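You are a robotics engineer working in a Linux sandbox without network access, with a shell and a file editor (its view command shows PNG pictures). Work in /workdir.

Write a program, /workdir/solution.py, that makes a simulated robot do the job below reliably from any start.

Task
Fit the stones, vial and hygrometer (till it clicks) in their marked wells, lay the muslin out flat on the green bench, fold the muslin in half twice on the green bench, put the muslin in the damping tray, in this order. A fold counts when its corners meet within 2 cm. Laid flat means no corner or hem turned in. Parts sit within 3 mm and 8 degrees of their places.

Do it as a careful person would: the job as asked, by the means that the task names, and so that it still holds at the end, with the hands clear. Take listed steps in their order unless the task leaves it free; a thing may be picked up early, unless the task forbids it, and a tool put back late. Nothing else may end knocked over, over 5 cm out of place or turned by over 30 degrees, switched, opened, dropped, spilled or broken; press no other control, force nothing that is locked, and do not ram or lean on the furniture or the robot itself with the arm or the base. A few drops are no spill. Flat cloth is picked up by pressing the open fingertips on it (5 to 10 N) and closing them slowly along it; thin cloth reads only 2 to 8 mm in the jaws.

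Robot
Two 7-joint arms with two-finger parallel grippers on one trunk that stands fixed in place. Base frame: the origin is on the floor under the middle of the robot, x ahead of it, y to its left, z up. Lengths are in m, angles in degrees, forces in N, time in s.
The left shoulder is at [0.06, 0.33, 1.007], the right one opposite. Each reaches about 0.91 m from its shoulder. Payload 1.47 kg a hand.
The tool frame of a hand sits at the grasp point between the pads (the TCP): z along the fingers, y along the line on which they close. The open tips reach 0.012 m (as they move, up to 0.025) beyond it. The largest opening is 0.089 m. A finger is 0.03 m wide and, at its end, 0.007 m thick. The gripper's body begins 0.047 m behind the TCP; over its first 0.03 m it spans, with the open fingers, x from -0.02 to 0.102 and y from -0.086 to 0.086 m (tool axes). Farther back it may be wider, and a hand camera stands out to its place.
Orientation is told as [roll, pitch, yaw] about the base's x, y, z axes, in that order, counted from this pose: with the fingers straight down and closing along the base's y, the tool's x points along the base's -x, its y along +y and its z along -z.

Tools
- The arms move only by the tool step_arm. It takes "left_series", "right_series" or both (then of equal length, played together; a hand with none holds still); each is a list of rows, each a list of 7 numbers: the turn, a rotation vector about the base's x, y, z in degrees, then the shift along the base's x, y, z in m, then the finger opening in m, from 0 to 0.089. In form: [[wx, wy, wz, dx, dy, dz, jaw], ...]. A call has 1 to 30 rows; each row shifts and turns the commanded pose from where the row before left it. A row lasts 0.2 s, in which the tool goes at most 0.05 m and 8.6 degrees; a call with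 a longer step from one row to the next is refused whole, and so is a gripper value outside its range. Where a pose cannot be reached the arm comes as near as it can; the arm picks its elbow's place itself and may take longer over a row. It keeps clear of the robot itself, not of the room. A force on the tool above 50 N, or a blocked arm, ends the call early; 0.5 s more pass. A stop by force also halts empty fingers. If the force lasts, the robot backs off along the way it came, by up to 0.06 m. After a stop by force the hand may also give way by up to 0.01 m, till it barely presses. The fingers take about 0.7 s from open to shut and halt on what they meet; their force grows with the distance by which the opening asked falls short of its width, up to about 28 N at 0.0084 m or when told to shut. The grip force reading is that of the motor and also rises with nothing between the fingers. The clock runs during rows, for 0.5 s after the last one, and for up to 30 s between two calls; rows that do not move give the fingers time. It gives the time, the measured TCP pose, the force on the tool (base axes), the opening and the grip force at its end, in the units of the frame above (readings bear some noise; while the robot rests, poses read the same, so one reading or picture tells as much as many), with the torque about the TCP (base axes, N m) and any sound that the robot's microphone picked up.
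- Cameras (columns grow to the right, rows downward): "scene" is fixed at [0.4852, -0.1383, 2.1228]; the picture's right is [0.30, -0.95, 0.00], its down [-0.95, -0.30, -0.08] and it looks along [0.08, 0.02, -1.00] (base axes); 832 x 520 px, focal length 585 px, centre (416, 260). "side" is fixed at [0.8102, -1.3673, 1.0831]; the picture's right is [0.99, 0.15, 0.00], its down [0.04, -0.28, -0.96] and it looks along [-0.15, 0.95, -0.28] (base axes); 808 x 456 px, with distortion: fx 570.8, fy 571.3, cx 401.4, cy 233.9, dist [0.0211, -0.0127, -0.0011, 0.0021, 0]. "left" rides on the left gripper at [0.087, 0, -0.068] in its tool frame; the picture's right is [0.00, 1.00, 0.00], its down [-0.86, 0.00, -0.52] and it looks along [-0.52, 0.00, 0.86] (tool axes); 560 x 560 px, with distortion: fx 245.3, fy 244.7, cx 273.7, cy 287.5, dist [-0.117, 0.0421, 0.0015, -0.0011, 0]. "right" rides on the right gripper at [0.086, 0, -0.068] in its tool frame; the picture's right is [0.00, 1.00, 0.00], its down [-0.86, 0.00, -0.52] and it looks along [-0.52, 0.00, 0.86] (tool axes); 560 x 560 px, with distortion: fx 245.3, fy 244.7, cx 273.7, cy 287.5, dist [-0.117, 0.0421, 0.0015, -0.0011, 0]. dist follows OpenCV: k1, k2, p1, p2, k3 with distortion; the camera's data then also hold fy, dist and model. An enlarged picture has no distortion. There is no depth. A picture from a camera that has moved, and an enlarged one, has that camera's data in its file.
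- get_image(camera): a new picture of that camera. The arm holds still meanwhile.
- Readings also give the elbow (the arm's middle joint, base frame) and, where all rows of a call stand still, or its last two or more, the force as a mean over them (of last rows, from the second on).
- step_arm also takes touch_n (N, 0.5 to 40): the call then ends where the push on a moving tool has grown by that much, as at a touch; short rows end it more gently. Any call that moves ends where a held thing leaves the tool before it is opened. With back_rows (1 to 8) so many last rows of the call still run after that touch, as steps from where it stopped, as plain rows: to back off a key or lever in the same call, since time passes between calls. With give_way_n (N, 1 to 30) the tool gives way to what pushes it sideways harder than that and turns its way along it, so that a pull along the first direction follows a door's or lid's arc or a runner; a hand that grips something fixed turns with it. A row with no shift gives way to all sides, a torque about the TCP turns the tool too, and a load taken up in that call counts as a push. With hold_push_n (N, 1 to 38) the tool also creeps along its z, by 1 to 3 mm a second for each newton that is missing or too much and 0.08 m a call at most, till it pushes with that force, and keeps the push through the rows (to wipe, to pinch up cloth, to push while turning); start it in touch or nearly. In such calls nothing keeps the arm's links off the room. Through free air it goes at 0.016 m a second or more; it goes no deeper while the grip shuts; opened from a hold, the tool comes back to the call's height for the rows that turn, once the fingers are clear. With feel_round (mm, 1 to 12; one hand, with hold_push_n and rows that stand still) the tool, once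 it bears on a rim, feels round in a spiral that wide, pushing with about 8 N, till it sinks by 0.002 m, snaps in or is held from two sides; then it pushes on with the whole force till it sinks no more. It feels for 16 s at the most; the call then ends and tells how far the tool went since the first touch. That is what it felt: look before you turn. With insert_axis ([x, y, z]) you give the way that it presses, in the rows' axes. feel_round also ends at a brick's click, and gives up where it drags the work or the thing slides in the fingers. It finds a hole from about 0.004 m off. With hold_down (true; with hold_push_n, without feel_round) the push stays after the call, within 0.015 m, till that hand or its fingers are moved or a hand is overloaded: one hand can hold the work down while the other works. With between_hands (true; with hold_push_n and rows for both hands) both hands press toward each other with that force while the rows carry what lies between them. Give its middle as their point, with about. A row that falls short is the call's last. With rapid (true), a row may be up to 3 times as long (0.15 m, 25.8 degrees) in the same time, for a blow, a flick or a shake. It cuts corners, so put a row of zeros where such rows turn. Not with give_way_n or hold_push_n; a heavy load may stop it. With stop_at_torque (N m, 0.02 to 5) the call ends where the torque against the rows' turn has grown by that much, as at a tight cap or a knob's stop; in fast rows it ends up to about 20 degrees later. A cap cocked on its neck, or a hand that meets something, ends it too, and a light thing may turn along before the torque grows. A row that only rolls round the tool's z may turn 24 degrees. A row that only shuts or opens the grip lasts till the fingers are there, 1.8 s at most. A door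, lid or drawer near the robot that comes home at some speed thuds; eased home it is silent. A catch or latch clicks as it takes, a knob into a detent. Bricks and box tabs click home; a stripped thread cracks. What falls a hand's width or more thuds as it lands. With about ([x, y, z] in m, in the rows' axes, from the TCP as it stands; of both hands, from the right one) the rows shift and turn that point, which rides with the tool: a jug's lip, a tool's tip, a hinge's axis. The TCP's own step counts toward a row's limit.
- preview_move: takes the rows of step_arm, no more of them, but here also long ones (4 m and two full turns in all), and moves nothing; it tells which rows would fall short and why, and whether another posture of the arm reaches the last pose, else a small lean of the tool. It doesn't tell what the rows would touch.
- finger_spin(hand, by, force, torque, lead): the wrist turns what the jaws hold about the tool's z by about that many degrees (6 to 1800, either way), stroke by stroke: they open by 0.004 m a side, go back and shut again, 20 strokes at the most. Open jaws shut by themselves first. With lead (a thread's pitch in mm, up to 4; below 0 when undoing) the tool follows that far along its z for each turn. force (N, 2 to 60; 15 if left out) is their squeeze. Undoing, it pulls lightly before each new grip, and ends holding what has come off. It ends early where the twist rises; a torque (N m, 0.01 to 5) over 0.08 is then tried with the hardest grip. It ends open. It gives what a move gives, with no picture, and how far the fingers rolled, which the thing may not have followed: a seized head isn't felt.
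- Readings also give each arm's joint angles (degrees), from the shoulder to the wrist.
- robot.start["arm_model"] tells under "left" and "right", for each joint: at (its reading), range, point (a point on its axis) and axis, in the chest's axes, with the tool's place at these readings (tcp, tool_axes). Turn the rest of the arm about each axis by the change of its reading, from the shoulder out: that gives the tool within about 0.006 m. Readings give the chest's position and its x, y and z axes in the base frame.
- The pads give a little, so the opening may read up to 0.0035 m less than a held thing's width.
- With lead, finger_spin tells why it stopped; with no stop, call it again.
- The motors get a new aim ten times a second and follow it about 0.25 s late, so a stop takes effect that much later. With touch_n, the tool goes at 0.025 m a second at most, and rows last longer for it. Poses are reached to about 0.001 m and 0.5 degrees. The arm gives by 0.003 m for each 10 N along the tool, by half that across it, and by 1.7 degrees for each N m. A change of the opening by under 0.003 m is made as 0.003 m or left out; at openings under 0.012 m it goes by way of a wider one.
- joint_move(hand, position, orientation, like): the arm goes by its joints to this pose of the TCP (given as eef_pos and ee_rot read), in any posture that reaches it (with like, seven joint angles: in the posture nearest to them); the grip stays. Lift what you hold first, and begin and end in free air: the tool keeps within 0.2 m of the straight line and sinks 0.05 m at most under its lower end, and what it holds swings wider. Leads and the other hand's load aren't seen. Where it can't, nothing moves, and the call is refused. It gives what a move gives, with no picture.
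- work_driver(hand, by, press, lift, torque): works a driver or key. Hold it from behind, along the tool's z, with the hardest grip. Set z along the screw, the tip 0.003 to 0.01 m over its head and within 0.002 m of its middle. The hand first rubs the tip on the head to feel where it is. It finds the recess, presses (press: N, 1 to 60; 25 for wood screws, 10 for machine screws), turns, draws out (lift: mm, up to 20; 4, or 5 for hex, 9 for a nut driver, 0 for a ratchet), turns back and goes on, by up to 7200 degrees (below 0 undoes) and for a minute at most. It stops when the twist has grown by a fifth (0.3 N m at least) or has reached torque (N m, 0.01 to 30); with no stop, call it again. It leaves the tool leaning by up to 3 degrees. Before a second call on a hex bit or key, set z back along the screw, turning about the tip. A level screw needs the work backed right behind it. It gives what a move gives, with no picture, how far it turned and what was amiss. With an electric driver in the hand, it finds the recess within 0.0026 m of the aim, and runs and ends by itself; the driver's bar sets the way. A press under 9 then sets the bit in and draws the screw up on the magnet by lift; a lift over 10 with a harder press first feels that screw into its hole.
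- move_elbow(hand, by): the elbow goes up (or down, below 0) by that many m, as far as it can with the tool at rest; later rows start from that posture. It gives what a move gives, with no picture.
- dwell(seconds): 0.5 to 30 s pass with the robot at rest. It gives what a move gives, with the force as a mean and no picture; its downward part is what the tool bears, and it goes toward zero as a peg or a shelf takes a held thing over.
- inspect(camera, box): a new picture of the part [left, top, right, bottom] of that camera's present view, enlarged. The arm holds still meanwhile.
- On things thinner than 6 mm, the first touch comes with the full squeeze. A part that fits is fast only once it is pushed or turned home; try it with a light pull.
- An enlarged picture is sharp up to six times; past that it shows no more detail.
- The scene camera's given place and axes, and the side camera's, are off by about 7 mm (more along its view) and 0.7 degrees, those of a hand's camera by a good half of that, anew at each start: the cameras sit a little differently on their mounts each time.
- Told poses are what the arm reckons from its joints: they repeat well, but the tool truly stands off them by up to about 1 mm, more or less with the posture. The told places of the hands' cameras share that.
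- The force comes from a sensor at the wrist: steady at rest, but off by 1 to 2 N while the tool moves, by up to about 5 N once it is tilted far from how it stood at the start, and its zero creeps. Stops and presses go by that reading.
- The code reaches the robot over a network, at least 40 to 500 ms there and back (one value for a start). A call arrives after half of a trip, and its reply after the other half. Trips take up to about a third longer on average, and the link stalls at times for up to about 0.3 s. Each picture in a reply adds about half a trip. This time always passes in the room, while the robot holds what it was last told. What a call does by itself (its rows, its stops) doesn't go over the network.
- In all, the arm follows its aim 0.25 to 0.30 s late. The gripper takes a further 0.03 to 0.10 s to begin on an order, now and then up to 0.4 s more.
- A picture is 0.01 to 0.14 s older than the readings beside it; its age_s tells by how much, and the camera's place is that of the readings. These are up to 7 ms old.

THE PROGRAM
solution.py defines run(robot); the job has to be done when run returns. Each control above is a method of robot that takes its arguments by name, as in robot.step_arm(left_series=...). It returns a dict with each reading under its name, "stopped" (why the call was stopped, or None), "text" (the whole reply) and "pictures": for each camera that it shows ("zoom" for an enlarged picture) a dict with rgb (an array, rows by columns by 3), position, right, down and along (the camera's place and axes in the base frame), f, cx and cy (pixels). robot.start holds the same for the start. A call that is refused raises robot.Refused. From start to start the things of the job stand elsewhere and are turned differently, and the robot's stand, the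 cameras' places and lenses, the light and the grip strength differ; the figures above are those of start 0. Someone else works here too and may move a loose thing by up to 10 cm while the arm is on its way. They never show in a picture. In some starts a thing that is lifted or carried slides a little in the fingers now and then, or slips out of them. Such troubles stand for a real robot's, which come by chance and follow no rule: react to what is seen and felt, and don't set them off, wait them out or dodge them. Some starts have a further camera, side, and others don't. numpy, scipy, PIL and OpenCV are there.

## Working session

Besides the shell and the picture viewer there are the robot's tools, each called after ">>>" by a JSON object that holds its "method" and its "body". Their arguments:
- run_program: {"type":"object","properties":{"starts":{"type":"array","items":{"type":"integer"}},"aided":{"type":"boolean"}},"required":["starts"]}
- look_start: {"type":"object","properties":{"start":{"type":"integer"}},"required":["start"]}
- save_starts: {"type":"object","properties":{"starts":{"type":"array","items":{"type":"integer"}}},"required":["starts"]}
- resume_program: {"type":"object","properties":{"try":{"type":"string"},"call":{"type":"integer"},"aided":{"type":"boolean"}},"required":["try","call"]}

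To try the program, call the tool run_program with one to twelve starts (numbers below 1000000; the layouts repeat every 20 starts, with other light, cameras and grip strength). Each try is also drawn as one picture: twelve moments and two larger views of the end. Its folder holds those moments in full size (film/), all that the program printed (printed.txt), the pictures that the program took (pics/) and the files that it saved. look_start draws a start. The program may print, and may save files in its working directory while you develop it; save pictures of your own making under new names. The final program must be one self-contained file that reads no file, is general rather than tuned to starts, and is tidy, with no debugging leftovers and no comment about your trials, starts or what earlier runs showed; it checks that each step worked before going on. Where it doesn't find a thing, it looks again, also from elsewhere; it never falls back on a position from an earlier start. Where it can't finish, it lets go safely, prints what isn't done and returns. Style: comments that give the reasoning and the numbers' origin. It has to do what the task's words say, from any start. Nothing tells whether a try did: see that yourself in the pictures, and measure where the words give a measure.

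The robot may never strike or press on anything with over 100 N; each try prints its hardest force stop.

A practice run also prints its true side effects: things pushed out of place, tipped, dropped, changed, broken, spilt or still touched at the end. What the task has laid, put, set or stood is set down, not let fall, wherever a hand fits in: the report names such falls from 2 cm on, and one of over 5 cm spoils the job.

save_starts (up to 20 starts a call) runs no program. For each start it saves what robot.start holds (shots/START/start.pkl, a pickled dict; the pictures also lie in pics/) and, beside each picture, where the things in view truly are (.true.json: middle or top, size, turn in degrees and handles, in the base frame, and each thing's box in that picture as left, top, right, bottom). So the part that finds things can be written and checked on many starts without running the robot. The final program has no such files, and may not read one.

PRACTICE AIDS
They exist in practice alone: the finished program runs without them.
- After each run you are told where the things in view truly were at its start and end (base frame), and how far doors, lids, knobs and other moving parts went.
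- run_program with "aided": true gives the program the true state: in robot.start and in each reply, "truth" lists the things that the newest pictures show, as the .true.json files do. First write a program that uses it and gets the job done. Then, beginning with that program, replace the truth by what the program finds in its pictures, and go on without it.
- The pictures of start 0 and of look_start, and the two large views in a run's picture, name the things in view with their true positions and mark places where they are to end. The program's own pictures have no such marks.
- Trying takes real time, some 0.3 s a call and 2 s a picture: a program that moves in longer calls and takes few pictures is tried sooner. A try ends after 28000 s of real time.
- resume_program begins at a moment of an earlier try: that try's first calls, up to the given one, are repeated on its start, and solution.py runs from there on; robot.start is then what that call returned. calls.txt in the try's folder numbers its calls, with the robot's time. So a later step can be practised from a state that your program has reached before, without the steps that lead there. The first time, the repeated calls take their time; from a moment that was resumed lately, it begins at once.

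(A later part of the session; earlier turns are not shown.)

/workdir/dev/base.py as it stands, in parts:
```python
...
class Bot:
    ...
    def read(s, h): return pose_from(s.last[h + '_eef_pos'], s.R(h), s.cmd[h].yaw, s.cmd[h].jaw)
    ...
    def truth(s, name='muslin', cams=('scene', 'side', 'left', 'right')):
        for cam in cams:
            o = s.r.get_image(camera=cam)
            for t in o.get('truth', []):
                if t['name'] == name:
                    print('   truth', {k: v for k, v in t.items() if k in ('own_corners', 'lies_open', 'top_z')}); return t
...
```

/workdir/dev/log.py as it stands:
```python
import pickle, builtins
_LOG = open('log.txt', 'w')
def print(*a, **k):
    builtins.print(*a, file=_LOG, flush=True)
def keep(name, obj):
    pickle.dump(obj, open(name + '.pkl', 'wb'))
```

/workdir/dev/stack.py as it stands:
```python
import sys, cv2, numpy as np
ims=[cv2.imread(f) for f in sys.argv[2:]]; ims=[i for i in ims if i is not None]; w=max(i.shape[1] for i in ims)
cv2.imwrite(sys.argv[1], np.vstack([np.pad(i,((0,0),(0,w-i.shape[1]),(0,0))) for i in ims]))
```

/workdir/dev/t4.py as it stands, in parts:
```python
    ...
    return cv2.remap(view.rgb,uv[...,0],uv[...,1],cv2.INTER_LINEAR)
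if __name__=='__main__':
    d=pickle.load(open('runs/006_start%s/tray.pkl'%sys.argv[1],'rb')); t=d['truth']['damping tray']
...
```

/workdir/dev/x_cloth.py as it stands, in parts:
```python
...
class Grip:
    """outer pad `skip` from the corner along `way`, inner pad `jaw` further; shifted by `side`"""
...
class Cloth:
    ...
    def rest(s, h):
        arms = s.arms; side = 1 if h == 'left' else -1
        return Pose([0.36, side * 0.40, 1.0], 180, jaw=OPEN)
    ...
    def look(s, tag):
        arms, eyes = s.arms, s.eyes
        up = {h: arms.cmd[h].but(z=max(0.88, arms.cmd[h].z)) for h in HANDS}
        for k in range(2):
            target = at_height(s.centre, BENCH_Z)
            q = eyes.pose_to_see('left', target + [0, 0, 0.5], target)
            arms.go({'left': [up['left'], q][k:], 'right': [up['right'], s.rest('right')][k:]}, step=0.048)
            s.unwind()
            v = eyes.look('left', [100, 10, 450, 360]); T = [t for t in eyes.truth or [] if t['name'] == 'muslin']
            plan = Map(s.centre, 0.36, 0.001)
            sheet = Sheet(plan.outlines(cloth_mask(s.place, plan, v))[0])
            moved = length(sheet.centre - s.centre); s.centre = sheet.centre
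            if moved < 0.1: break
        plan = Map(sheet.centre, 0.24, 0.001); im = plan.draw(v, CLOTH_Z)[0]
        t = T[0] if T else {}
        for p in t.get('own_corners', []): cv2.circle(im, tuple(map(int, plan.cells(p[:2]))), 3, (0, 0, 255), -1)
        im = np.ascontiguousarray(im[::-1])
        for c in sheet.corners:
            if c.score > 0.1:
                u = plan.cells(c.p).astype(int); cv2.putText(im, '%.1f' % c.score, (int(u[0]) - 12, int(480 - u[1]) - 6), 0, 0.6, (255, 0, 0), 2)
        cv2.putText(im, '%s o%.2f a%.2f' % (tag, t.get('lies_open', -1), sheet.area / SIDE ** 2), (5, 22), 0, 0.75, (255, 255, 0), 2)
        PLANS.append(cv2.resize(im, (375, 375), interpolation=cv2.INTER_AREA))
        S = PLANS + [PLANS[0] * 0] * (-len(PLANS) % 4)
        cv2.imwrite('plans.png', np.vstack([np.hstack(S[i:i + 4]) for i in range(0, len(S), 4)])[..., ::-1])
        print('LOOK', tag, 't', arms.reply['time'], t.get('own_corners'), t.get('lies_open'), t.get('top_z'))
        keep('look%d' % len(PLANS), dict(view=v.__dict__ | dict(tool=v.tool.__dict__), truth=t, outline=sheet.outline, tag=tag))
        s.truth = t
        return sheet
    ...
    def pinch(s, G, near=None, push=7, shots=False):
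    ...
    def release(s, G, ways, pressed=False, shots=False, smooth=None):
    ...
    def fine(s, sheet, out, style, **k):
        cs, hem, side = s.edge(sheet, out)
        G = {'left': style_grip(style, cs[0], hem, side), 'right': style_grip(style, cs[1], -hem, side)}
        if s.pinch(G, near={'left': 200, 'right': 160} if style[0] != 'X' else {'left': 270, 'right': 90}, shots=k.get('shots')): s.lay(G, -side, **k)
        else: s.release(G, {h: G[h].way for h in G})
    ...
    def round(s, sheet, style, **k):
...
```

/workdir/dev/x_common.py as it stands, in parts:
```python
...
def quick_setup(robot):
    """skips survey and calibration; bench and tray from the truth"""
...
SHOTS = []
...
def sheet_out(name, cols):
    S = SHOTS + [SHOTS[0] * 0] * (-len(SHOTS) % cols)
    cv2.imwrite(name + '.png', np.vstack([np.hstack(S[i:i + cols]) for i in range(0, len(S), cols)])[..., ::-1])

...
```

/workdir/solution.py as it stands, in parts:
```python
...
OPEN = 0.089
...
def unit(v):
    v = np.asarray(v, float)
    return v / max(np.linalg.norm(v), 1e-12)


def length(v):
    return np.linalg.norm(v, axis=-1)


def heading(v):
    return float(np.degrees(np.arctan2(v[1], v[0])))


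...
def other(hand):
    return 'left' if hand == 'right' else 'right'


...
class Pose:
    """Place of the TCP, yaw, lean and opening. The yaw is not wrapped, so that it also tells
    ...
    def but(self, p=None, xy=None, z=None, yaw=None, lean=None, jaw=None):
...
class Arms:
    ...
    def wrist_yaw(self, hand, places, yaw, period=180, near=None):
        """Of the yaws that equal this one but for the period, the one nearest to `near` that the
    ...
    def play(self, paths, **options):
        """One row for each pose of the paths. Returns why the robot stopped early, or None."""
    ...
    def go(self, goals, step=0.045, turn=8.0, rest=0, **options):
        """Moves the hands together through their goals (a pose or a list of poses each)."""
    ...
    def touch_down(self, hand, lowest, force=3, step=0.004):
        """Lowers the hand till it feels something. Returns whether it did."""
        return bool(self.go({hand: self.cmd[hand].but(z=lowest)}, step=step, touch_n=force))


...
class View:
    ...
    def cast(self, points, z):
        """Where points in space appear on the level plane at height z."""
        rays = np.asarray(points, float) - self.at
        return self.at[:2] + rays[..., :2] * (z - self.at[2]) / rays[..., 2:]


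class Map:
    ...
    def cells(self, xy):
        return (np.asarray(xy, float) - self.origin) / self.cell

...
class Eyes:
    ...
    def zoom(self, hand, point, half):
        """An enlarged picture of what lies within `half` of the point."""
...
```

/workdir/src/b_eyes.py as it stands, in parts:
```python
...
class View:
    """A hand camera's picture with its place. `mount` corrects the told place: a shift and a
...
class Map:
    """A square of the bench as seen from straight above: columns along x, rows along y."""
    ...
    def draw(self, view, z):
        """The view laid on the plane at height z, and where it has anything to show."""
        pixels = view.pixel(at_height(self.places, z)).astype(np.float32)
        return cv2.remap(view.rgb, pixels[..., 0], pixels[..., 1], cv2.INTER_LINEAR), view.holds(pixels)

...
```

View /workdir/v/r17.png

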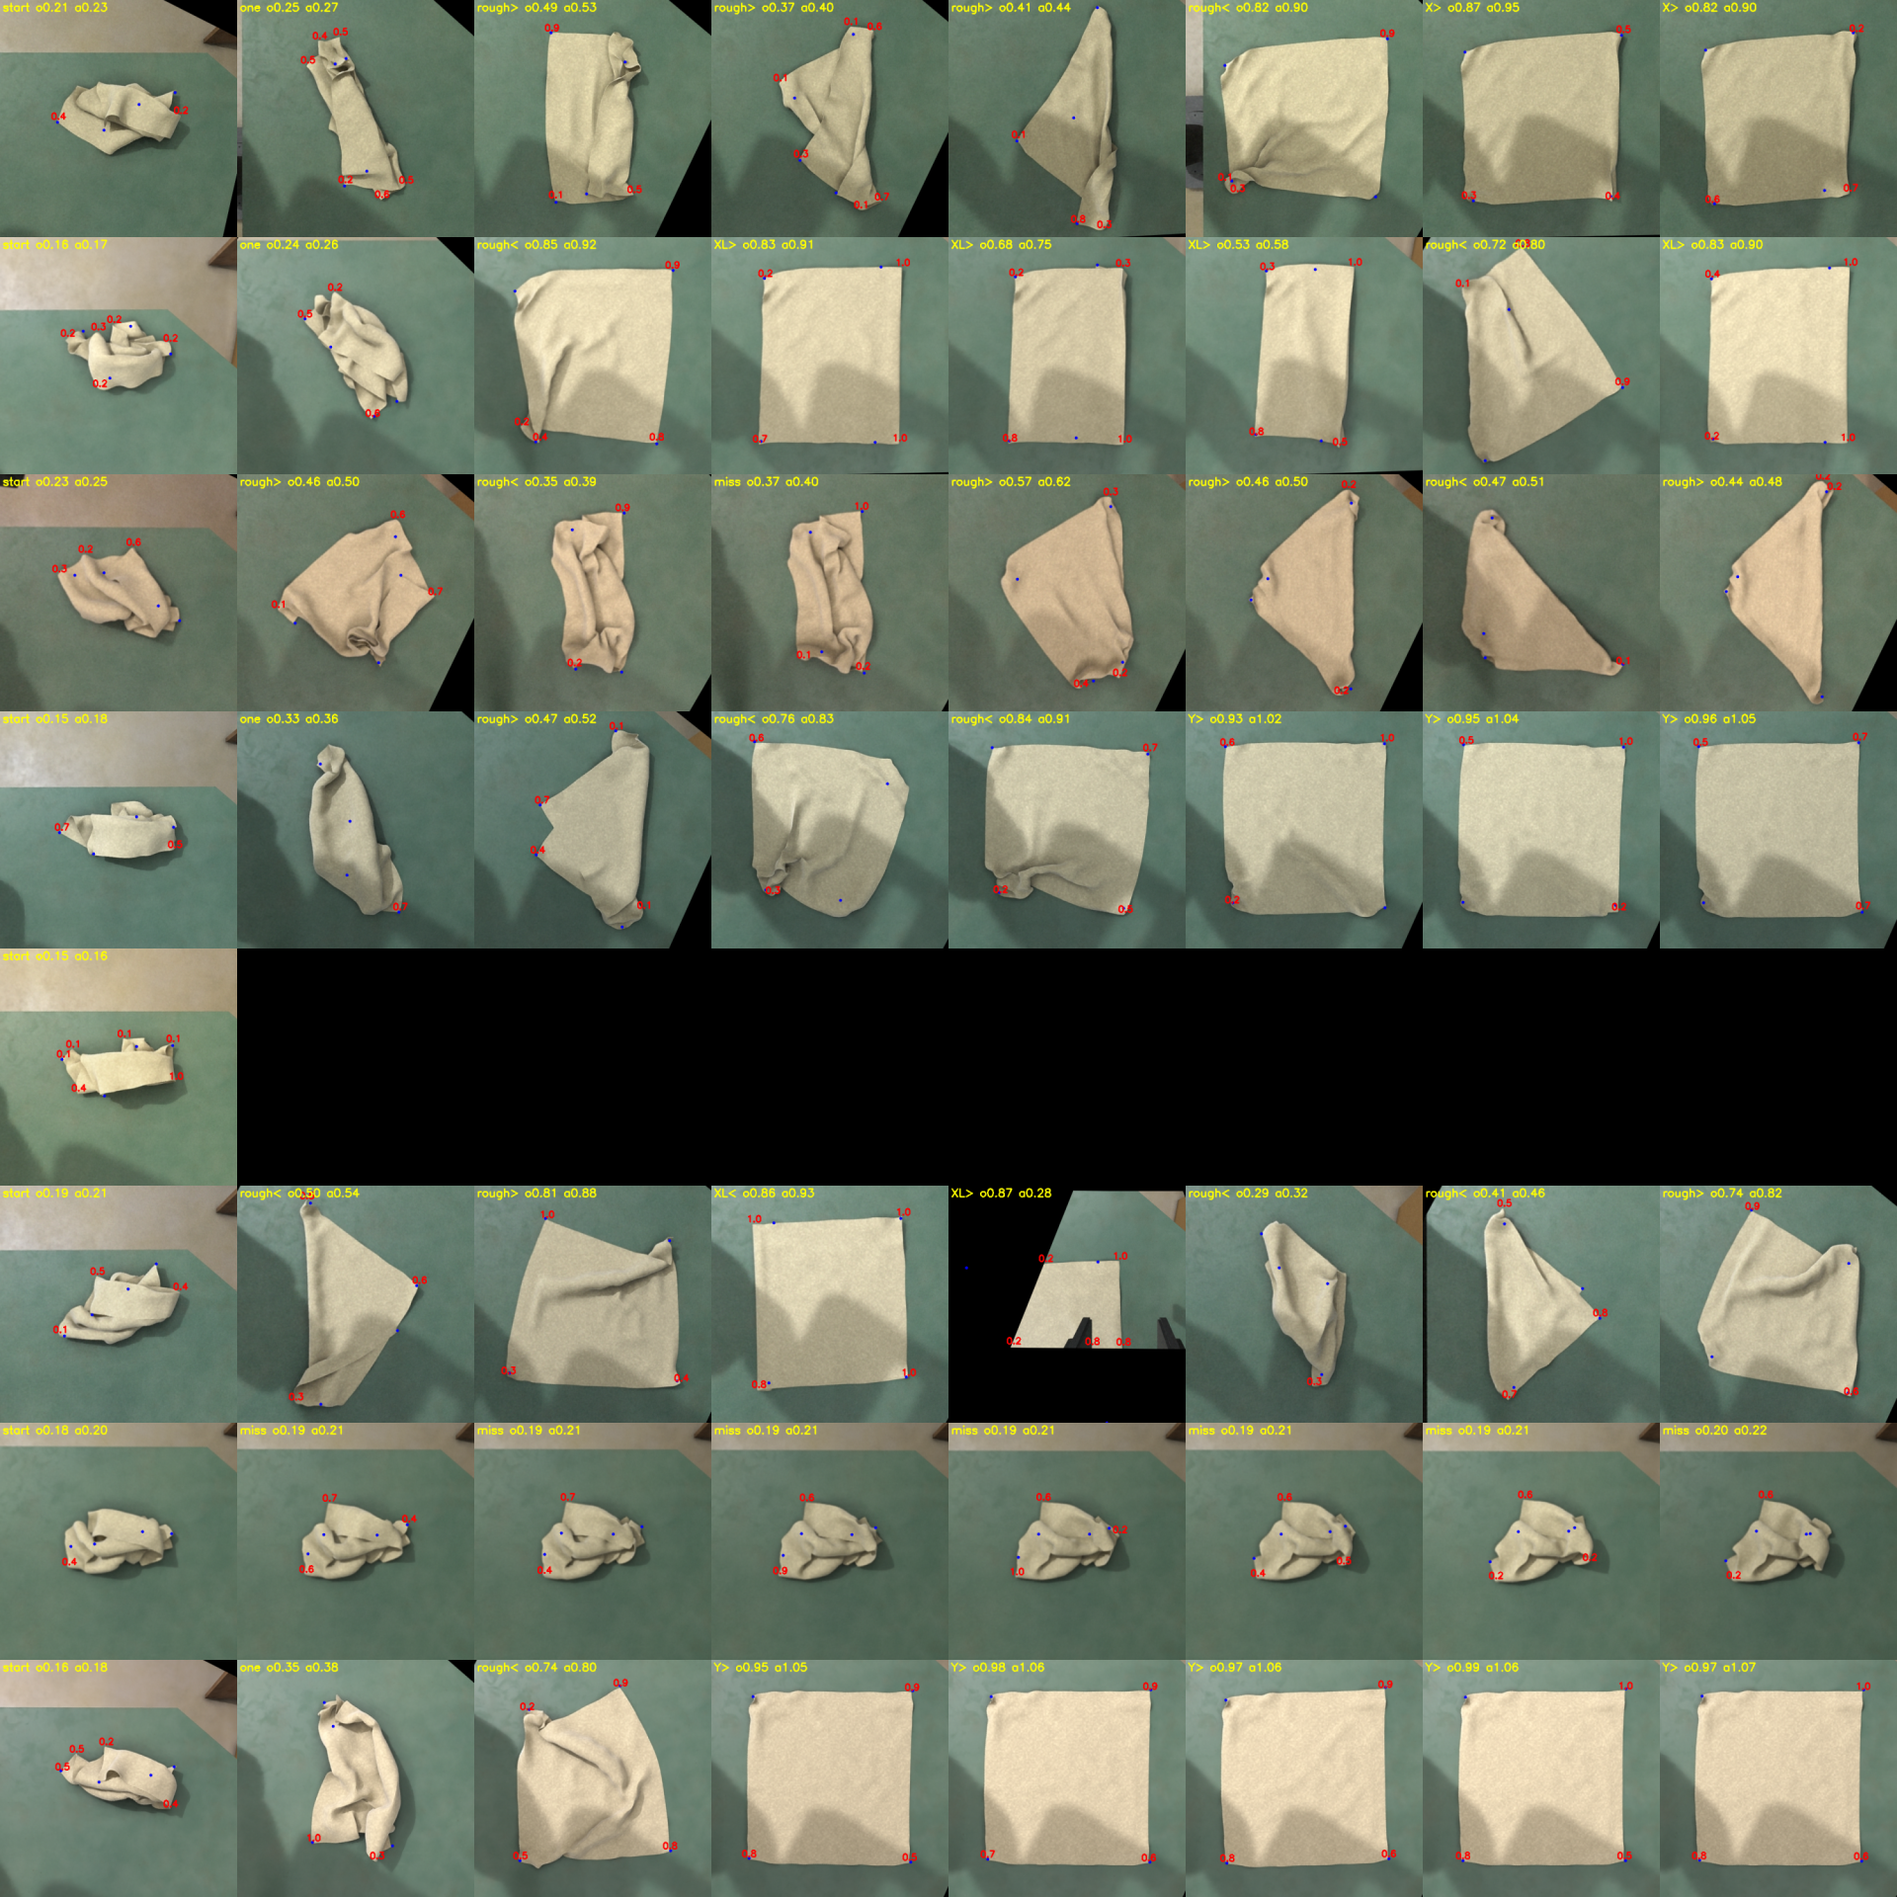

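```bash
cd /workdir; cat > dev/crop.py <<'EOF'
import sys, pickle, numpy as np, cv2
exec(open('src/a_arms.py').read()); exec(open('src/b_eyes.py').read()); exec(open('src/g_sheet.py').read())
def load(f):
    d = pickle.load(open(f, 'rb')); v = View.__new__(View); v.__dict__.update(d['view']); return v, d
if __name__ == '__main__':
    R = []
    for run, k, looks in (('017_start7', None, (2, 3, 4, 5, 8)), ('017_start3', None, (4, 5, 6, 7, 8)), ('017_start0', None, (3, 5, 6, 7, 8)), ('017_start1', None, (3, 4, 5, 7, 8))):
        row = []
        v, d = load(f'runs/{run}/look{looks[-1]}.pkl'); C = np.array(d['truth']['own_corners']); k = C[:, 2].argmax()
        if run[-1] in '01': k = np.argmax(C[:, 1] - C[:, 0])
        for i in looks:
            v, d = load(f'runs/{run}/look{i}.pkl'); p = np.array(d['truth']['own_corners'][k])
            plan = Map(p[:2], 0.06, 0.0004); im = plan.draw(v, p[2])[0]
            cv2.circle(im, (150, 150), 3, (0, 0, 255), -1); im = np.ascontiguousarray(im[::-1])
            cv2.putText(im, '%s %d z%.3f' % (run[-1], i, p[2]), (4, 16), 0, 0.6, (255, 255, 0), 1); row.append(im)
        R.append(np.hstack(row))
    cv2.imwrite('v/c.png', np.vstack(R)[..., ::-1])
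EOF
python dev/crop.py; tail -30 runs/017_start7/calls.txt | cut -c1-150 | head -5; sed -n 50,60p runs/017_start7/calls.txt | cut -c1-150; tail -3 runs/017_start3/calls.txt | cut -c1-150
```

```text
104 202.1 s step_arm
105 205.2 s step_arm
106 207.2 s step_arm
107 210.1 s step_arm
108 215.9 s step_arm
50 89.2 s step_arm
51 94.3 s step_arm
52 95.7 s step_arm
53 97.2 s step_arm
54 100.6 s step_arm
55 102.1 s step_arm
56 106.2 s step_arm
57 106.4 s inspect
58 110.7 s step_arm
59 110.9 s inspect
60 111.1 s inspect
130 289.6 s step_arm
131 293.2 s step_arm
132 293.5 s inspect
```

View /workdir/v/c.png

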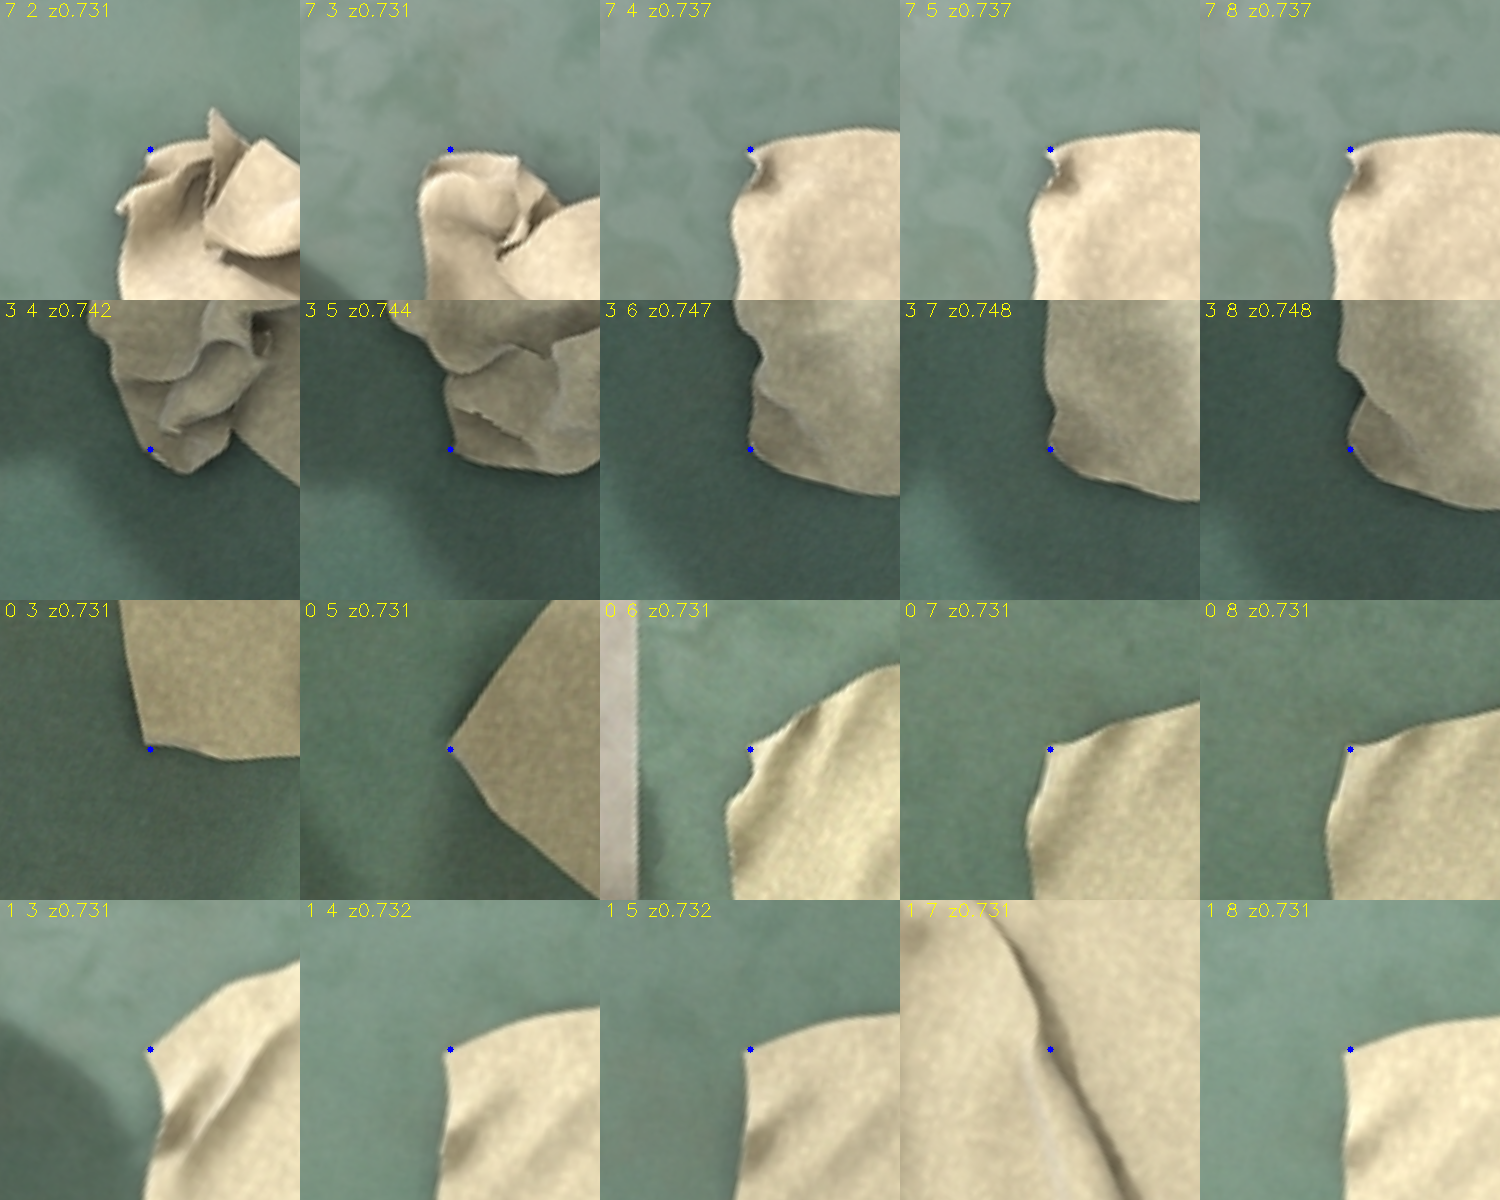

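```bash
cd /workdir; cat > dev/x6.py <<'EOF'

def corner_shot(c, k, tag, h):
    arms = c.arms
    arms.go({h: arms.cmd[h].but(z=0.83, jaw=OPEN)})
    p = np.array(c.truth['own_corners'][k])
    v = c.eyes.zoom(h, p, 0.08); T = [t for t in c.eyes.truth or [] if t['name'] == 'muslin']
    if T: c.truth = T[0]
    p = np.array(c.truth['own_corners'][k])
    plan = Map(p[:2], 0.06, 0.0004); im = plan.draw(v, 0.733)[0]
    cv2.circle(im, tuple(map(int, plan.cells(v.cast(p, 0.733)))), 3, (0, 0, 255), -1); im = np.ascontiguousarray(im[::-1])
    C = np.array(c.truth['own_corners'])
    cv2.putText(im, '%s z%.3f' % (tag, p[2]), (4, 16), 0, 0.6, (255, 255, 0), 1); SHOTS.append(im); sheet_out('shots', 5)
    print(tag, p, length(C[:, :2] - p[:2]).round(3), c.truth['lies_open'])

def spread(c, h, inner, way, push, jaw=0.06):
    arms = c.arms
    yaw = arms.wrist_yaw(h, inner, heading(way) + 90, near=180)
    q = Pose([*inner, 0.775], yaw, jaw=0.0)
    arms.go({h: [q.but(z=0.83), q]}); arms.touch_down(h, 0.745)
    q = arms.cmd[h]
    arms.play({h: [q] * 3 + [q.but(jaw=j, xy=q.xy + j / 2 * way) for j in np.linspace(0.012, jaw, 10)]}, hold_push_n=push)

def run(robot):
    import traceback
    try:
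        place = quick_setup(robot); c = Cloth(place); arms = c.arms
        c.centre = np.array([0.58, 0.1])
        sh = c.look('start')
        C = np.array(c.truth['own_corners']); k = C[:, 2].argmax(); p = C[k, :2]
        h = 'left' if p[1] > 0.1 else 'right'
        arms.go({other(h): c.rest(other(h))})
        a, b = unit(C[(k + 1) % 4, :2] - p), unit(C[k - 1, :2] - p)
        arms.go({h: Pose([*p, 0.86], 180, jaw=OPEN)})
        corner_shot(c, k, 'start', h)
        for tag, way, side, push in (('hem a', a, b, 8), ('hem b', b, a, 8), ('diag', unit(a + b), 0 * a, 8), ('diag20', unit(a + b), 0 * a, 20)):
            p = np.array(c.truth['own_corners'][k][:2])
            spread(c, h, p + 0.05 * way + 0.008 * side, -way, push)
            corner_shot(c, k, tag, h)
        sh = c.look('ironed')
        for _ in range(2):
            c.fine(sh, (-1, 0), 'Y', pressed=True, smooth=(0.01, 0.015))
            sh = c.look('Y<')
            p = np.array(c.truth['own_corners'][k][:2])
            arms.go({other(h): c.rest(other(h))}); arms.go({h: Pose([*p, 0.86], 180, jaw=OPEN)})
            corner_shot(c, k, 'Y<', h)
    except Exception:
        print(traceback.format_exc())
EOF
cat dev/log.py src/[a-g]_*.py dev/x_common.py dev/x_cloth.py dev/x6.py > solution.py
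```

```text
(no output)
```

>>> {"method": "resume_program", "body": {"try": "017_start7", "call": 57, "aided": true}}

```text
start 7: the program ran to its end; ended at 247 s after 81 calls; force stops 0; side effects: none; picture: runs/018_start7/film.png
truly, at the start (base frame, m): damping tray middle [0.39, -0.42, 0.745], turned 163.0 degrees; clay stone middle [0.475, -0.331, 0.749], turned -17.0 degrees; clay stone middle [0.455, -0.396, 0.749], turned -17.0 degrees; clay stone middle [0.435, -0.461, 0.749], turned -17.0 degrees; water vial middle [0.337, -0.404, 0.774], turned -17.0 degrees; hygrometer middle [0.367, -0.308, 0.748], turned 163.0 degrees; muslin middle [0.6, 0.27, 0.755], its own corners [[0.639, 0.279, 0.731], [0.686, 0.296, 0.753], [0.534, 0.265, 0.779], [0.457, 0.288, 0.731]], 16% lying open; green bench top [0.58, -0.18, 0.73], turned -90.0 degrees; damper top [0.403, -0.379, 0.737], turned 163.0 degrees
truly, at the end (base frame, m): damping tray middle [0.39, -0.42, 0.745], turned 163.0 degrees; clay stone middle [0.475, -0.331, 0.749], turned -17.0 degrees; clay stone middle [0.455, -0.396, 0.749], turned -17.0 degrees; clay stone middle [0.435, -0.461, 0.749], turned -17.0 degrees; water vial middle [0.337, -0.404, 0.774], turned -17.0 degrees; hygrometer middle [0.367, -0.308, 0.748], turned 163.0 degrees; muslin middle [0.501, 0.1, 0.731], its own corners [[0.333, -0.08, 0.731], [0.665, -0.071, 0.731], [0.666, 0.275, 0.731], [0.343, 0.264, 0.731]], 100% lying open; green bench top [0.58, -0.18, 0.73], turned -90.0 degrees; damper top [0.403, -0.379, 0.737], turned 163.0 degrees
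```

```bash
cd /workdir; cut -c1-220 runs/018_start7/log.txt; python dev/stack.py v/s.png runs/018_start7/shots.png runs/018_start7/plans.png
```

```text
fingers left [4.4 1.3 5.1] 0.2
fingers right [-4.2 -1.  -0.5] 0.18
LOOK start t 114.3 [[0.408, -0.067, 0.733], [0.735, -0.075, 0.731], [0.739, 0.272, 0.731], [0.416, 0.26, 0.737]] 0.95 0.745
start [0.416 0.26  0.737] [0.327 0.463 0.323 0.   ] 0.95
hem a [0.417 0.28  0.733] [0.346 0.475 0.323 0.   ] 0.96
hem b [0.412 0.277 0.733] [0.343 0.476 0.329 0.   ] 0.97
diag [0.403 0.284 0.734] [0.346 0.48  0.333 0.   ] 0.98
diag20 [0.387 0.302 0.735] [0.346 0.479 0.332 0.   ] 0.97
LOOK ironed t 162.6 [[0.389, -0.044, 0.732], [0.714, -0.048, 0.731], [0.719, 0.294, 0.731], [0.387, 0.302, 0.735]] 0.97 0.741
   refine left [-0.2  0.5] 0.76
   refine right [4.2 2.2] 0.4
   widths [0.002, 0.002]
   span 0.266 [0.002, 0.002]
LOOK Y< t 199.1 [[0.335, -0.08, 0.731], [0.665, -0.074, 0.731], [0.672, 0.272, 0.731], [0.338, 0.277, 0.731]] 0.98 0.737
Y< [0.338 0.277 0.731] [0.357 0.48  0.334 0.   ] 0.98
   refine left [2.5 1.2] 0.73
   refine right [3.9 2.4] 0.71
   widths [0.002, 0.002]
   span 0.267 [0.002, 0.002]
LOOK Y< t 240.9 [[0.333, -0.08, 0.731], [0.665, -0.071, 0.731], [0.666, 0.275, 0.731], [0.343, 0.264, 0.731]] 1.0 0.741
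Y< [0.343 0.264 0.731] [0.344 0.465 0.323 0.   ] 1.0
```

View /workdir/v/s.png

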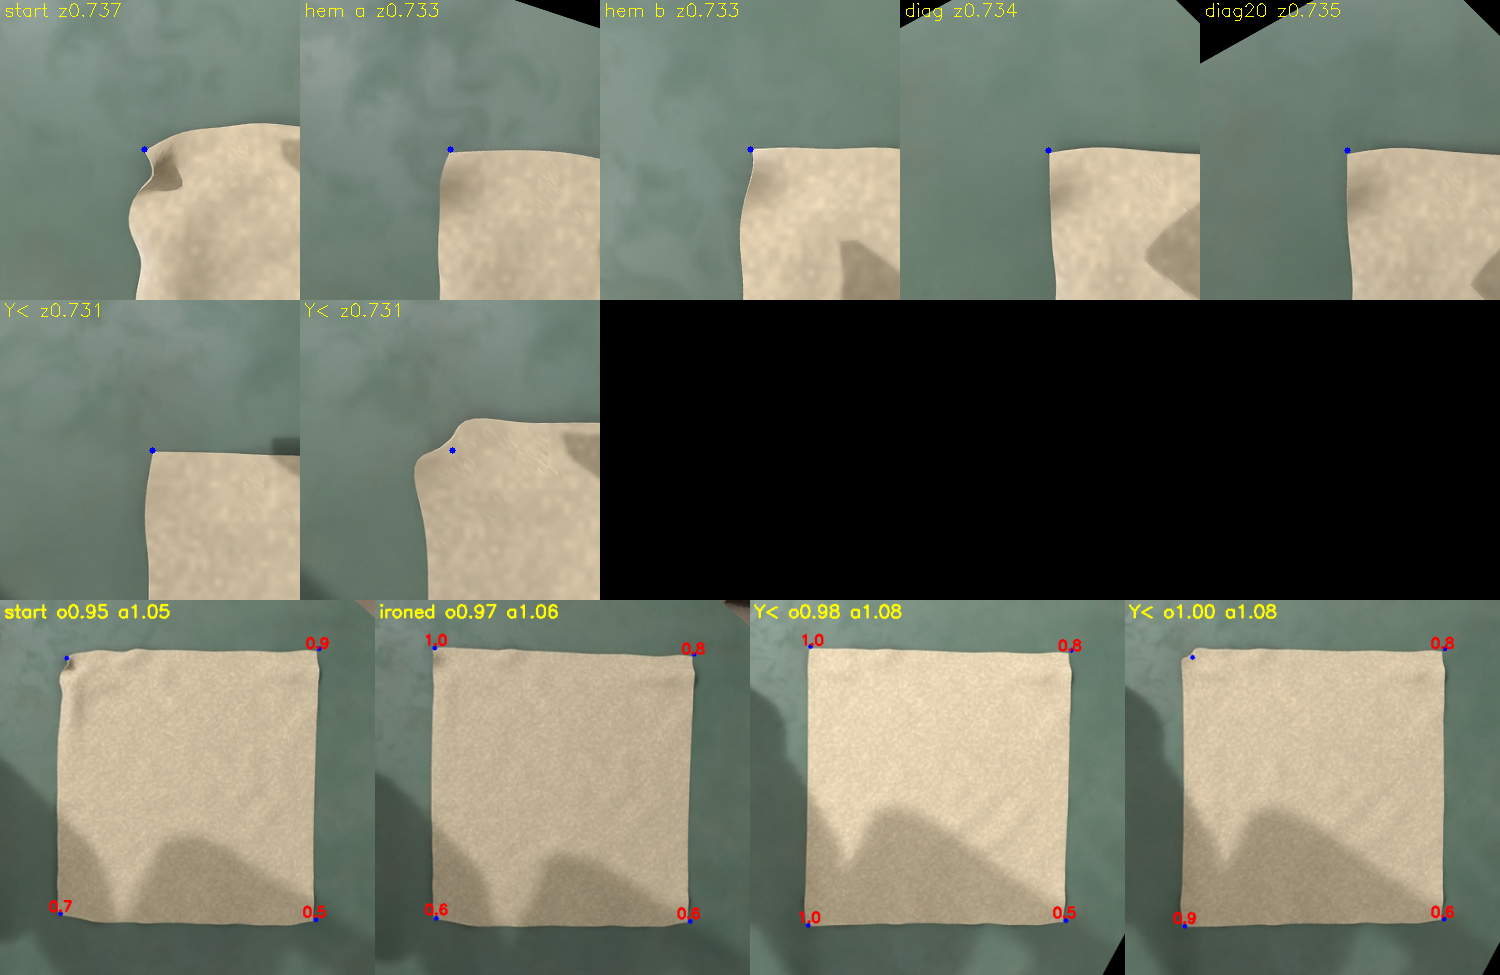

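```bash
cd /workdir; tail -2 runs/018_start7/calls.txt; python - <<'EOF'
s = open('dev/x6.py').read()
s = s[:s.index('def run(robot)')] + '''
def rub(c, h, p, way, push, far=0.03):
    arms = c.arms
    yaw = arms.wrist_yaw(h, p, heading(way) + 90, near=180)
    q = Pose([*p, 0.775], yaw, jaw=0.0)
    arms.go({h: [q.but(z=0.83), q]}); arms.touch_down(h, 0.745, force=2)
    q = arms.cmd[h]
    arms.play({h: [q] * 2 + [q.but(xy=q.xy + j * way) for j in np.linspace(0.002, far, 10)]}, hold_push_n=push)

def lift_drag(c, h, p, inward):
    arms = c.arms
    G = {h: Grip(p, inward, 0.04, 0.04)}
    if not c.pinch(G): print('miss')
    q = arms.cmd[h]
    arms.go({h: [q.but(z=0.81, xy=q.xy - 0.035 * inward), q.but(z=0.79, xy=q.xy - 0.03 * inward), q.but(z=0.76, xy=q.xy + 0.02 * inward)]}, step=0.012)
    c.release(G, {h: inward}, pressed=True)

def run(robot):
    import traceback
    try:
        place = quick_setup(robot); c = Cloth(place); arms = c.arms
        c.centre = np.array([0.5, 0.1])
        sh = c.look('start')
        C = np.array(c.truth['own_corners']); k = 3; p = C[k, :2]; h = 'left'
        a, b = unit(C[(k + 1) % 4, :2] - p), unit(C[k - 1, :2] - p); d = unit(a + b)
        arms.go({h: Pose([*p, 0.86], 180, jaw=OPEN)})
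        corner_shot(c, k, 'start', h)
        P = lambda: np.array(c.truth['own_corners'][k][:2])
        rub(c, h, P() - 0.002 * d, d, 3); corner_shot(c, k, 'rub 3', h)
        spread(c, h, P() + 0.06 * d, -d, 8, jaw=0.045); corner_shot(c, k, 'spread', h)
        lift_drag(c, h, P() - 0.008 * d, d); corner_shot(c, k, 'lift', h)
        spread(c, h, P() + 0.05 * d, -d, 8); corner_shot(c, k, 'spread', h)
        sh = c.look('ironed')
    except Exception:
        print(traceback.format_exc())
'''
open('dev/x7.py', 'w').write(s)
EOF
cat dev/log.py src/[a-g]_*.py dev/x_common.py dev/x_cloth.py dev/x7.py > solution.py
```

```text
137 246.3 s step_arm
138 246.5 s inspect
```

>>> {"method": "resume_program", "body": {"try": "018_start7", "call": 138, "aided": true}}

```text
start 7: the program ran to its end; ended at 306 s after 41 calls; force stops 0; side effects: none; picture: runs/019_start7/film.png
truly, at the start (base frame, m): damping tray middle [0.39, -0.42, 0.745], turned 163.0 degrees; clay stone middle [0.475, -0.331, 0.749], turned -17.0 degrees; clay stone middle [0.455, -0.396, 0.749], turned -17.0 degrees; clay stone middle [0.435, -0.461, 0.749], turned -17.0 degrees; water vial middle [0.337, -0.404, 0.774], turned -17.0 degrees; hygrometer middle [0.367, -0.308, 0.748], turned 163.0 degrees; muslin middle [0.6, 0.27, 0.755], its own corners [[0.639, 0.279, 0.731], [0.686, 0.296, 0.753], [0.534, 0.265, 0.779], [0.457, 0.288, 0.731]], 16% lying open; green bench top [0.58, -0.18, 0.73], turned -90.0 degrees; damper top [0.403, -0.379, 0.737], turned 163.0 degrees
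truly, at the end (base frame, m): damping tray middle [0.39, -0.42, 0.745], turned 163.0 degrees; clay stone middle [0.475, -0.331, 0.749], turned -17.0 degrees; clay stone middle [0.455, -0.396, 0.749], turned -17.0 degrees; clay stone middle [0.435, -0.461, 0.749], turned -17.0 degrees; water vial middle [0.337, -0.404, 0.774], turned -17.0 degrees; hygrometer middle [0.367, -0.308, 0.748], turned 163.0 degrees; muslin middle [0.436, 0.166, 0.731], its own corners [[0.268, -0.01, 0.731], [0.6, -0.002, 0.731], [0.599, 0.341, 0.731], [0.302, 0.305, 0.731]], 93% lying open; green bench top [0.58, -0.18, 0.73], turned -90.0 degrees; damper top [0.403, -0.379, 0.737], turned 163.0 degrees
```

```bash
cd /workdir; cut -c1-220 runs/019_start7/log.txt
```

```text
fingers left [4.7 1.1 5.1] 0.2
fingers right [-4.2 -0.8 -0.4] 0.19
LOOK start t 254.5 [[0.333, -0.08, 0.731], [0.665, -0.071, 0.731], [0.666, 0.275, 0.731], [0.343, 0.264, 0.731]] 1.0 0.741
start [0.343 0.264 0.731] [0.344 0.465 0.323 0.   ] 1.0
rub 3 [0.351 0.258 0.731] [0.338 0.455 0.315 0.   ] 1.0
spread [0.332 0.271 0.731] [0.345 0.47  0.326 0.   ] 0.98
   refine left none
   widths [0.002]
lift [0.344 0.265 0.731] [0.292 0.381 0.271 0.   ] 0.88
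spread [0.302 0.305 0.731] [0.317 0.428 0.299 0.   ] 0.93
LOOK ironed t 305.5 [[0.268, -0.01, 0.731], [0.6, -0.002, 0.731], [0.599, 0.341, 0.731], [0.302, 0.305, 0.731]] 0.93 0.75
```

View /workdir/runs/019_start7/shots.png

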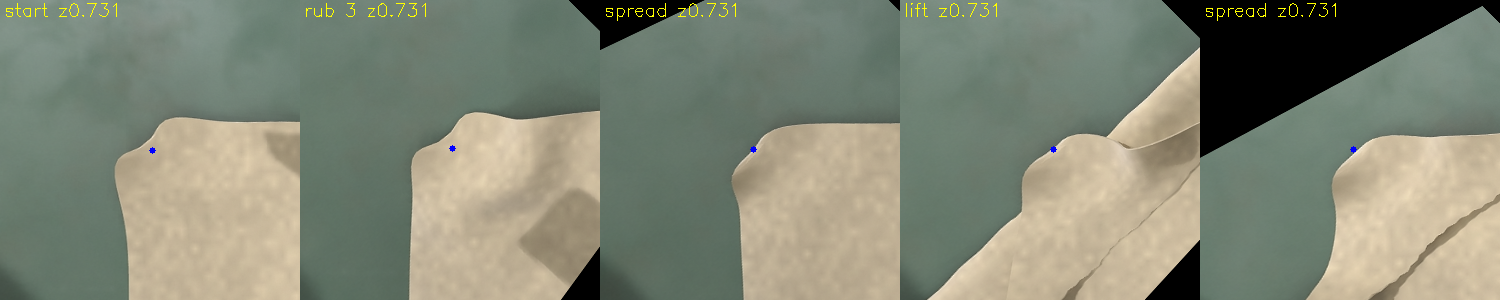

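```bash
cd /workdir; grep -h -E "STOP|TEXT|  off|unwound|refused" runs/017_*/log.txt | cut -c1-200 | sort | uniq -c | sort -rn | head -20; grep -h span runs/017_*/log.txt | awk '{print $2,$3,$4}' | tr '\n' ';'; cat > dev/t14.py <<'EOF'
import json, glob, numpy as np
for s in range(20):
    T = {}
    for f in glob.glob(f'shots/{s}/pics/*.true.json'):
        d = json.load(open(f))
        for t in (d if isinstance(d, list) else d.get('things', [])): T.setdefault(t['name'], t)
    tr = T['damping tray']; a = np.radians(tr['yaw']); R = np.array([[np.cos(a), np.sin(a)], [-np.sin(a), np.cos(a)]])
    O = np.array(tr['centre'][:2]) + (np.array([[-1,-1],[1,-1],[1,1],[-1,1]]) * [0.12, 0.165]) @ R
    b = T['green bench']['top']; m = T['muslin']
    print(s, 'edge %.2f left %.2f tray top %.2f free %.2f' % (b[0] - .39, b[1] + .59, O[:, 1].max(), b[1] + .59 - O[:, 1].max()), 'tray x %.2f..%.2f' % (O[:,0].min(), O[:,0].max()), m['centre'][:2], [k for k in T if k not in ('damping tray','muslin','green bench','clay stone','water vial','hygrometer','damper')])
EOF
python dev/t14.py
```

```text
      3    TEXT ['right hand out of reach, approached as far as the arm can: row 3 (row 3: the arm is stretched; short by 0.009 m and 0.0 degrees)']
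      3    TEXT ['right hand out of reach, approached as far as the arm can: row 11 (row 11: the arm is stretched; short by 0.004 m and 0.0 degrees)']
      3    TEXT ['right hand out of reach, approached as far as the arm can: row 1 (row 1: the arm is stretched; short by 0.011 m and 0.0 degrees)']
      2    TEXT ['the left wrist leant on something, up to 7 N']
      2    TEXT ['right hand out of reach, approached as far as the arm can: row 7 (row 7: the arm is stretched; short by 0.001 m and 0.0 degrees)']
      2    TEXT ['right hand out of reach, approached as far as the arm can: row 6 (row 6: the arm is stretched; short by 0.001 m and 0.0 degrees)']
      2    TEXT ['right hand out of reach, approached as far as the arm can: row 4 (row 4: the arm is stretched; short by 0.017 m and 0.0 degrees)']
      2    TEXT ['right hand out of reach, approached as far as the arm can: row 17 (row 17: the arm is stretched; short by 0.022 m and 2.0 degrees)']
      2    TEXT ['right hand out of reach, approached as far as the arm can: row 11 (row 11: the arm is stretched; short by 0.003 m and 0.0 degrees)']
      2    TEXT ['right hand out of reach, approached as far as the arm can: row 1 (row 1: the arm is stretched; short by 0.025 m and 1.0 degrees)']
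      1    unwound right [135.5, 37.9, -154.8, 141.5, 15.9, 73.9, -28.7] [-12.3, -33.6, -0.7, 141.8, -0.4, 71.6, -13.2]
      1    unwound right [113.0, 47.3, -139.4, 139.9, 29.0, 80.5, -41.9] [-12.3, -33.5, -0.5, 141.7, -0.6, 71.6, -12.3]
      1    unwound right [-143.2, 45.4, 141.7, 140.5, -26.6, 79.0, 13.3] [-12.4, -33.6, -0.7, 141.9, -0.2, 71.5, -12.9]
      1    unwound right [-102.4, 81.4, 130.9, 135.9, -53.4, 110.3, 43.5] [-12.1, -33.7, -0.6, 141.9, -0.8, 71.5, -12.2]
      1    unwound left [95.2, 72.5, -138.0, 104.5, 65.5, 120.8, -51.3] [-5.6, -23.0, 25.8, 110.9, 11.7, 78.6, -9.9]
      1    unwound left [112.1, 56.5, -130.0, 105.3, 52.3, 103.6, -42.7] [-3.6, -21.3, 25.7, 109.7, 11.2, 78.2, -9.7]
      1    unwound left [-42.5, 3.1, 70.2, 89.9, -3.3, 77.4, 2.1] [-8.6, 1.4, 34.7, 89.5, -0.8, 77.7, 0.4]
      1    unwound left [-37.5, -10.6, 56.2, 97.3, 10.7, 76.8, -8.2] [-1.3, -6.1, 24.9, 97.2, 3.2, 76.2, -2.6]
      1    off right [0.2115 0.0004 0.3573]
      1    off right [-0.2758  0.2371  0.1215]
0.277 [0.0032, 0.0027];0.321 [0.002, 0.0027];0.409 [0.0104, 0.008];0.22 [0.0024, 0.0024];0.302 [0.002, 0.002];0.292 [0.0027, 0.002];0.259 [0.0023, 0.012];0.322 [0.002, 0.002];0.322 [0.002, 0.002];0.325 [0.002, 0.0023];0.316 [0.0032, 0.002];0.324 [0.002, 0.002];0.178 [0.0021, 0.0039];0.211 [0.0032, 0.0028];0.303 [0.0016, 0.0032];0.365 [0.0028, 0.0099];0.23 [0.0021, 0.0037];0.372 [0.0028, 0.0032];0.339 [0.0025, 0.0029];0.232 [0.0025, 0.0036];0.236 [0.0025, 0.0025];0.257 [0.0021, 0.0015];0.251 [0.0021, 0.0021];0.251 [0.0021, 0.0021];0.143 [0.0023, 0.008];+ d *;0.364 [0.0026, 0.0023];0.215 [0.0023, 0.002];0.305 [0.002, 0.002];0.286 [0.002, 0.002];0.192 [0.0026, 0.002];0.329 [0.0033, 0.0023];0.258 [0.004, 0.0112];0.25 [0.0033, 0.002];0.266 [0.002, 0.002];0.266 [0.002, 0.002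];0.266 [0.002, 0.002];0.266 [0.002, 0.002];0.266 [0.002, 0.002];0 edge 0.29 left 0.41 tray top -0.28 free 0.69 tray x 0.34..0.60 [0.637, 0.291] []
1 edge 0.19 left 0.41 tray top -0.28 free 0.69 tray x 0.29..0.54 [0.603, 0.324] []
2 edge 0.19 left 0.41 tray top -0.26 free 0.67 tray x 0.23..0.52 [0.534, 0.27] ['filter flannel']
3 edge 0.19 left 0.41 tray top -0.23 free 0.64 tray x 0.21..0.56 [0.52, 0.327] []
4 edge 0.24 left 0.36 tray top -0.35 free 0.71 tray x 0.25..0.54 [0.543, 0.252] ['filter flannel']
5 edge 0.19 left 0.46 tray top -0.21 free 0.67 tray x 0.28..0.54 [0.573, 0.356] []
6 edge 0.29 left 0.51 tray top -0.11 free 0.62 tray x 0.30..0.64 [0.619, 0.326] []
7 edge 0.19 left 0.41 tray top -0.23 free 0.64 tray x 0.23..0.55 [0.6, 0.27] []
8 edge 0.19 left 0.41 tray top -0.27 free 0.68 tray x 0.21..0.54 [0.589, 0.273] []
9 edge 0.24 left 0.46 tray top -0.12 free 0.58 tray x 0.26..0.67 [0.578, 0.359] []
10 edge 0.19 left 0.36 tray top -0.34 free 0.70 tray x 0.28..0.56 [0.532, 0.191] []
11 edge 0.19 left 0.36 tray top -0.30 free 0.66 tray x 0.20..0.48 [0.562, 0.201] []
12 edge 0.19 left 0.41 tray top -0.31 free 0.72 tray x 0.31..0.55 [0.507, 0.242] ['filter flannel']
13 edge 0.24 left 0.46 tray top -0.08 free 0.54 tray x 0.27..0.60 [0.633, 0.373] []
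14 edge 0.19 left 0.36 tray top -0.29 free 0.65 tray x 0.22..0.52 [0.623, 0.28] []
15 edge 0.24 left 0.46 tray top -0.14 free 0.60 tray x 0.32..0.68 [0.613, 0.293] []
16 edge 0.19 left 0.41 tray top -0.14 free 0.55 tray x 0.25..0.58 [0.638, 0.257] []
17 edge 0.29 left 0.36 tray top -0.25 free 0.61 tray x 0.32..0.68 [0.63, 0.257] []
18 edge 0.19 left 0.36 tray top -0.20 free 0.56 tray x 0.28..0.62 [0.539, 0.19] []
19 edge 0.24 left 0.46 tray top -0.17 free 0.63 tray x 0.30..0.65 [0.538, 0.326] []
```

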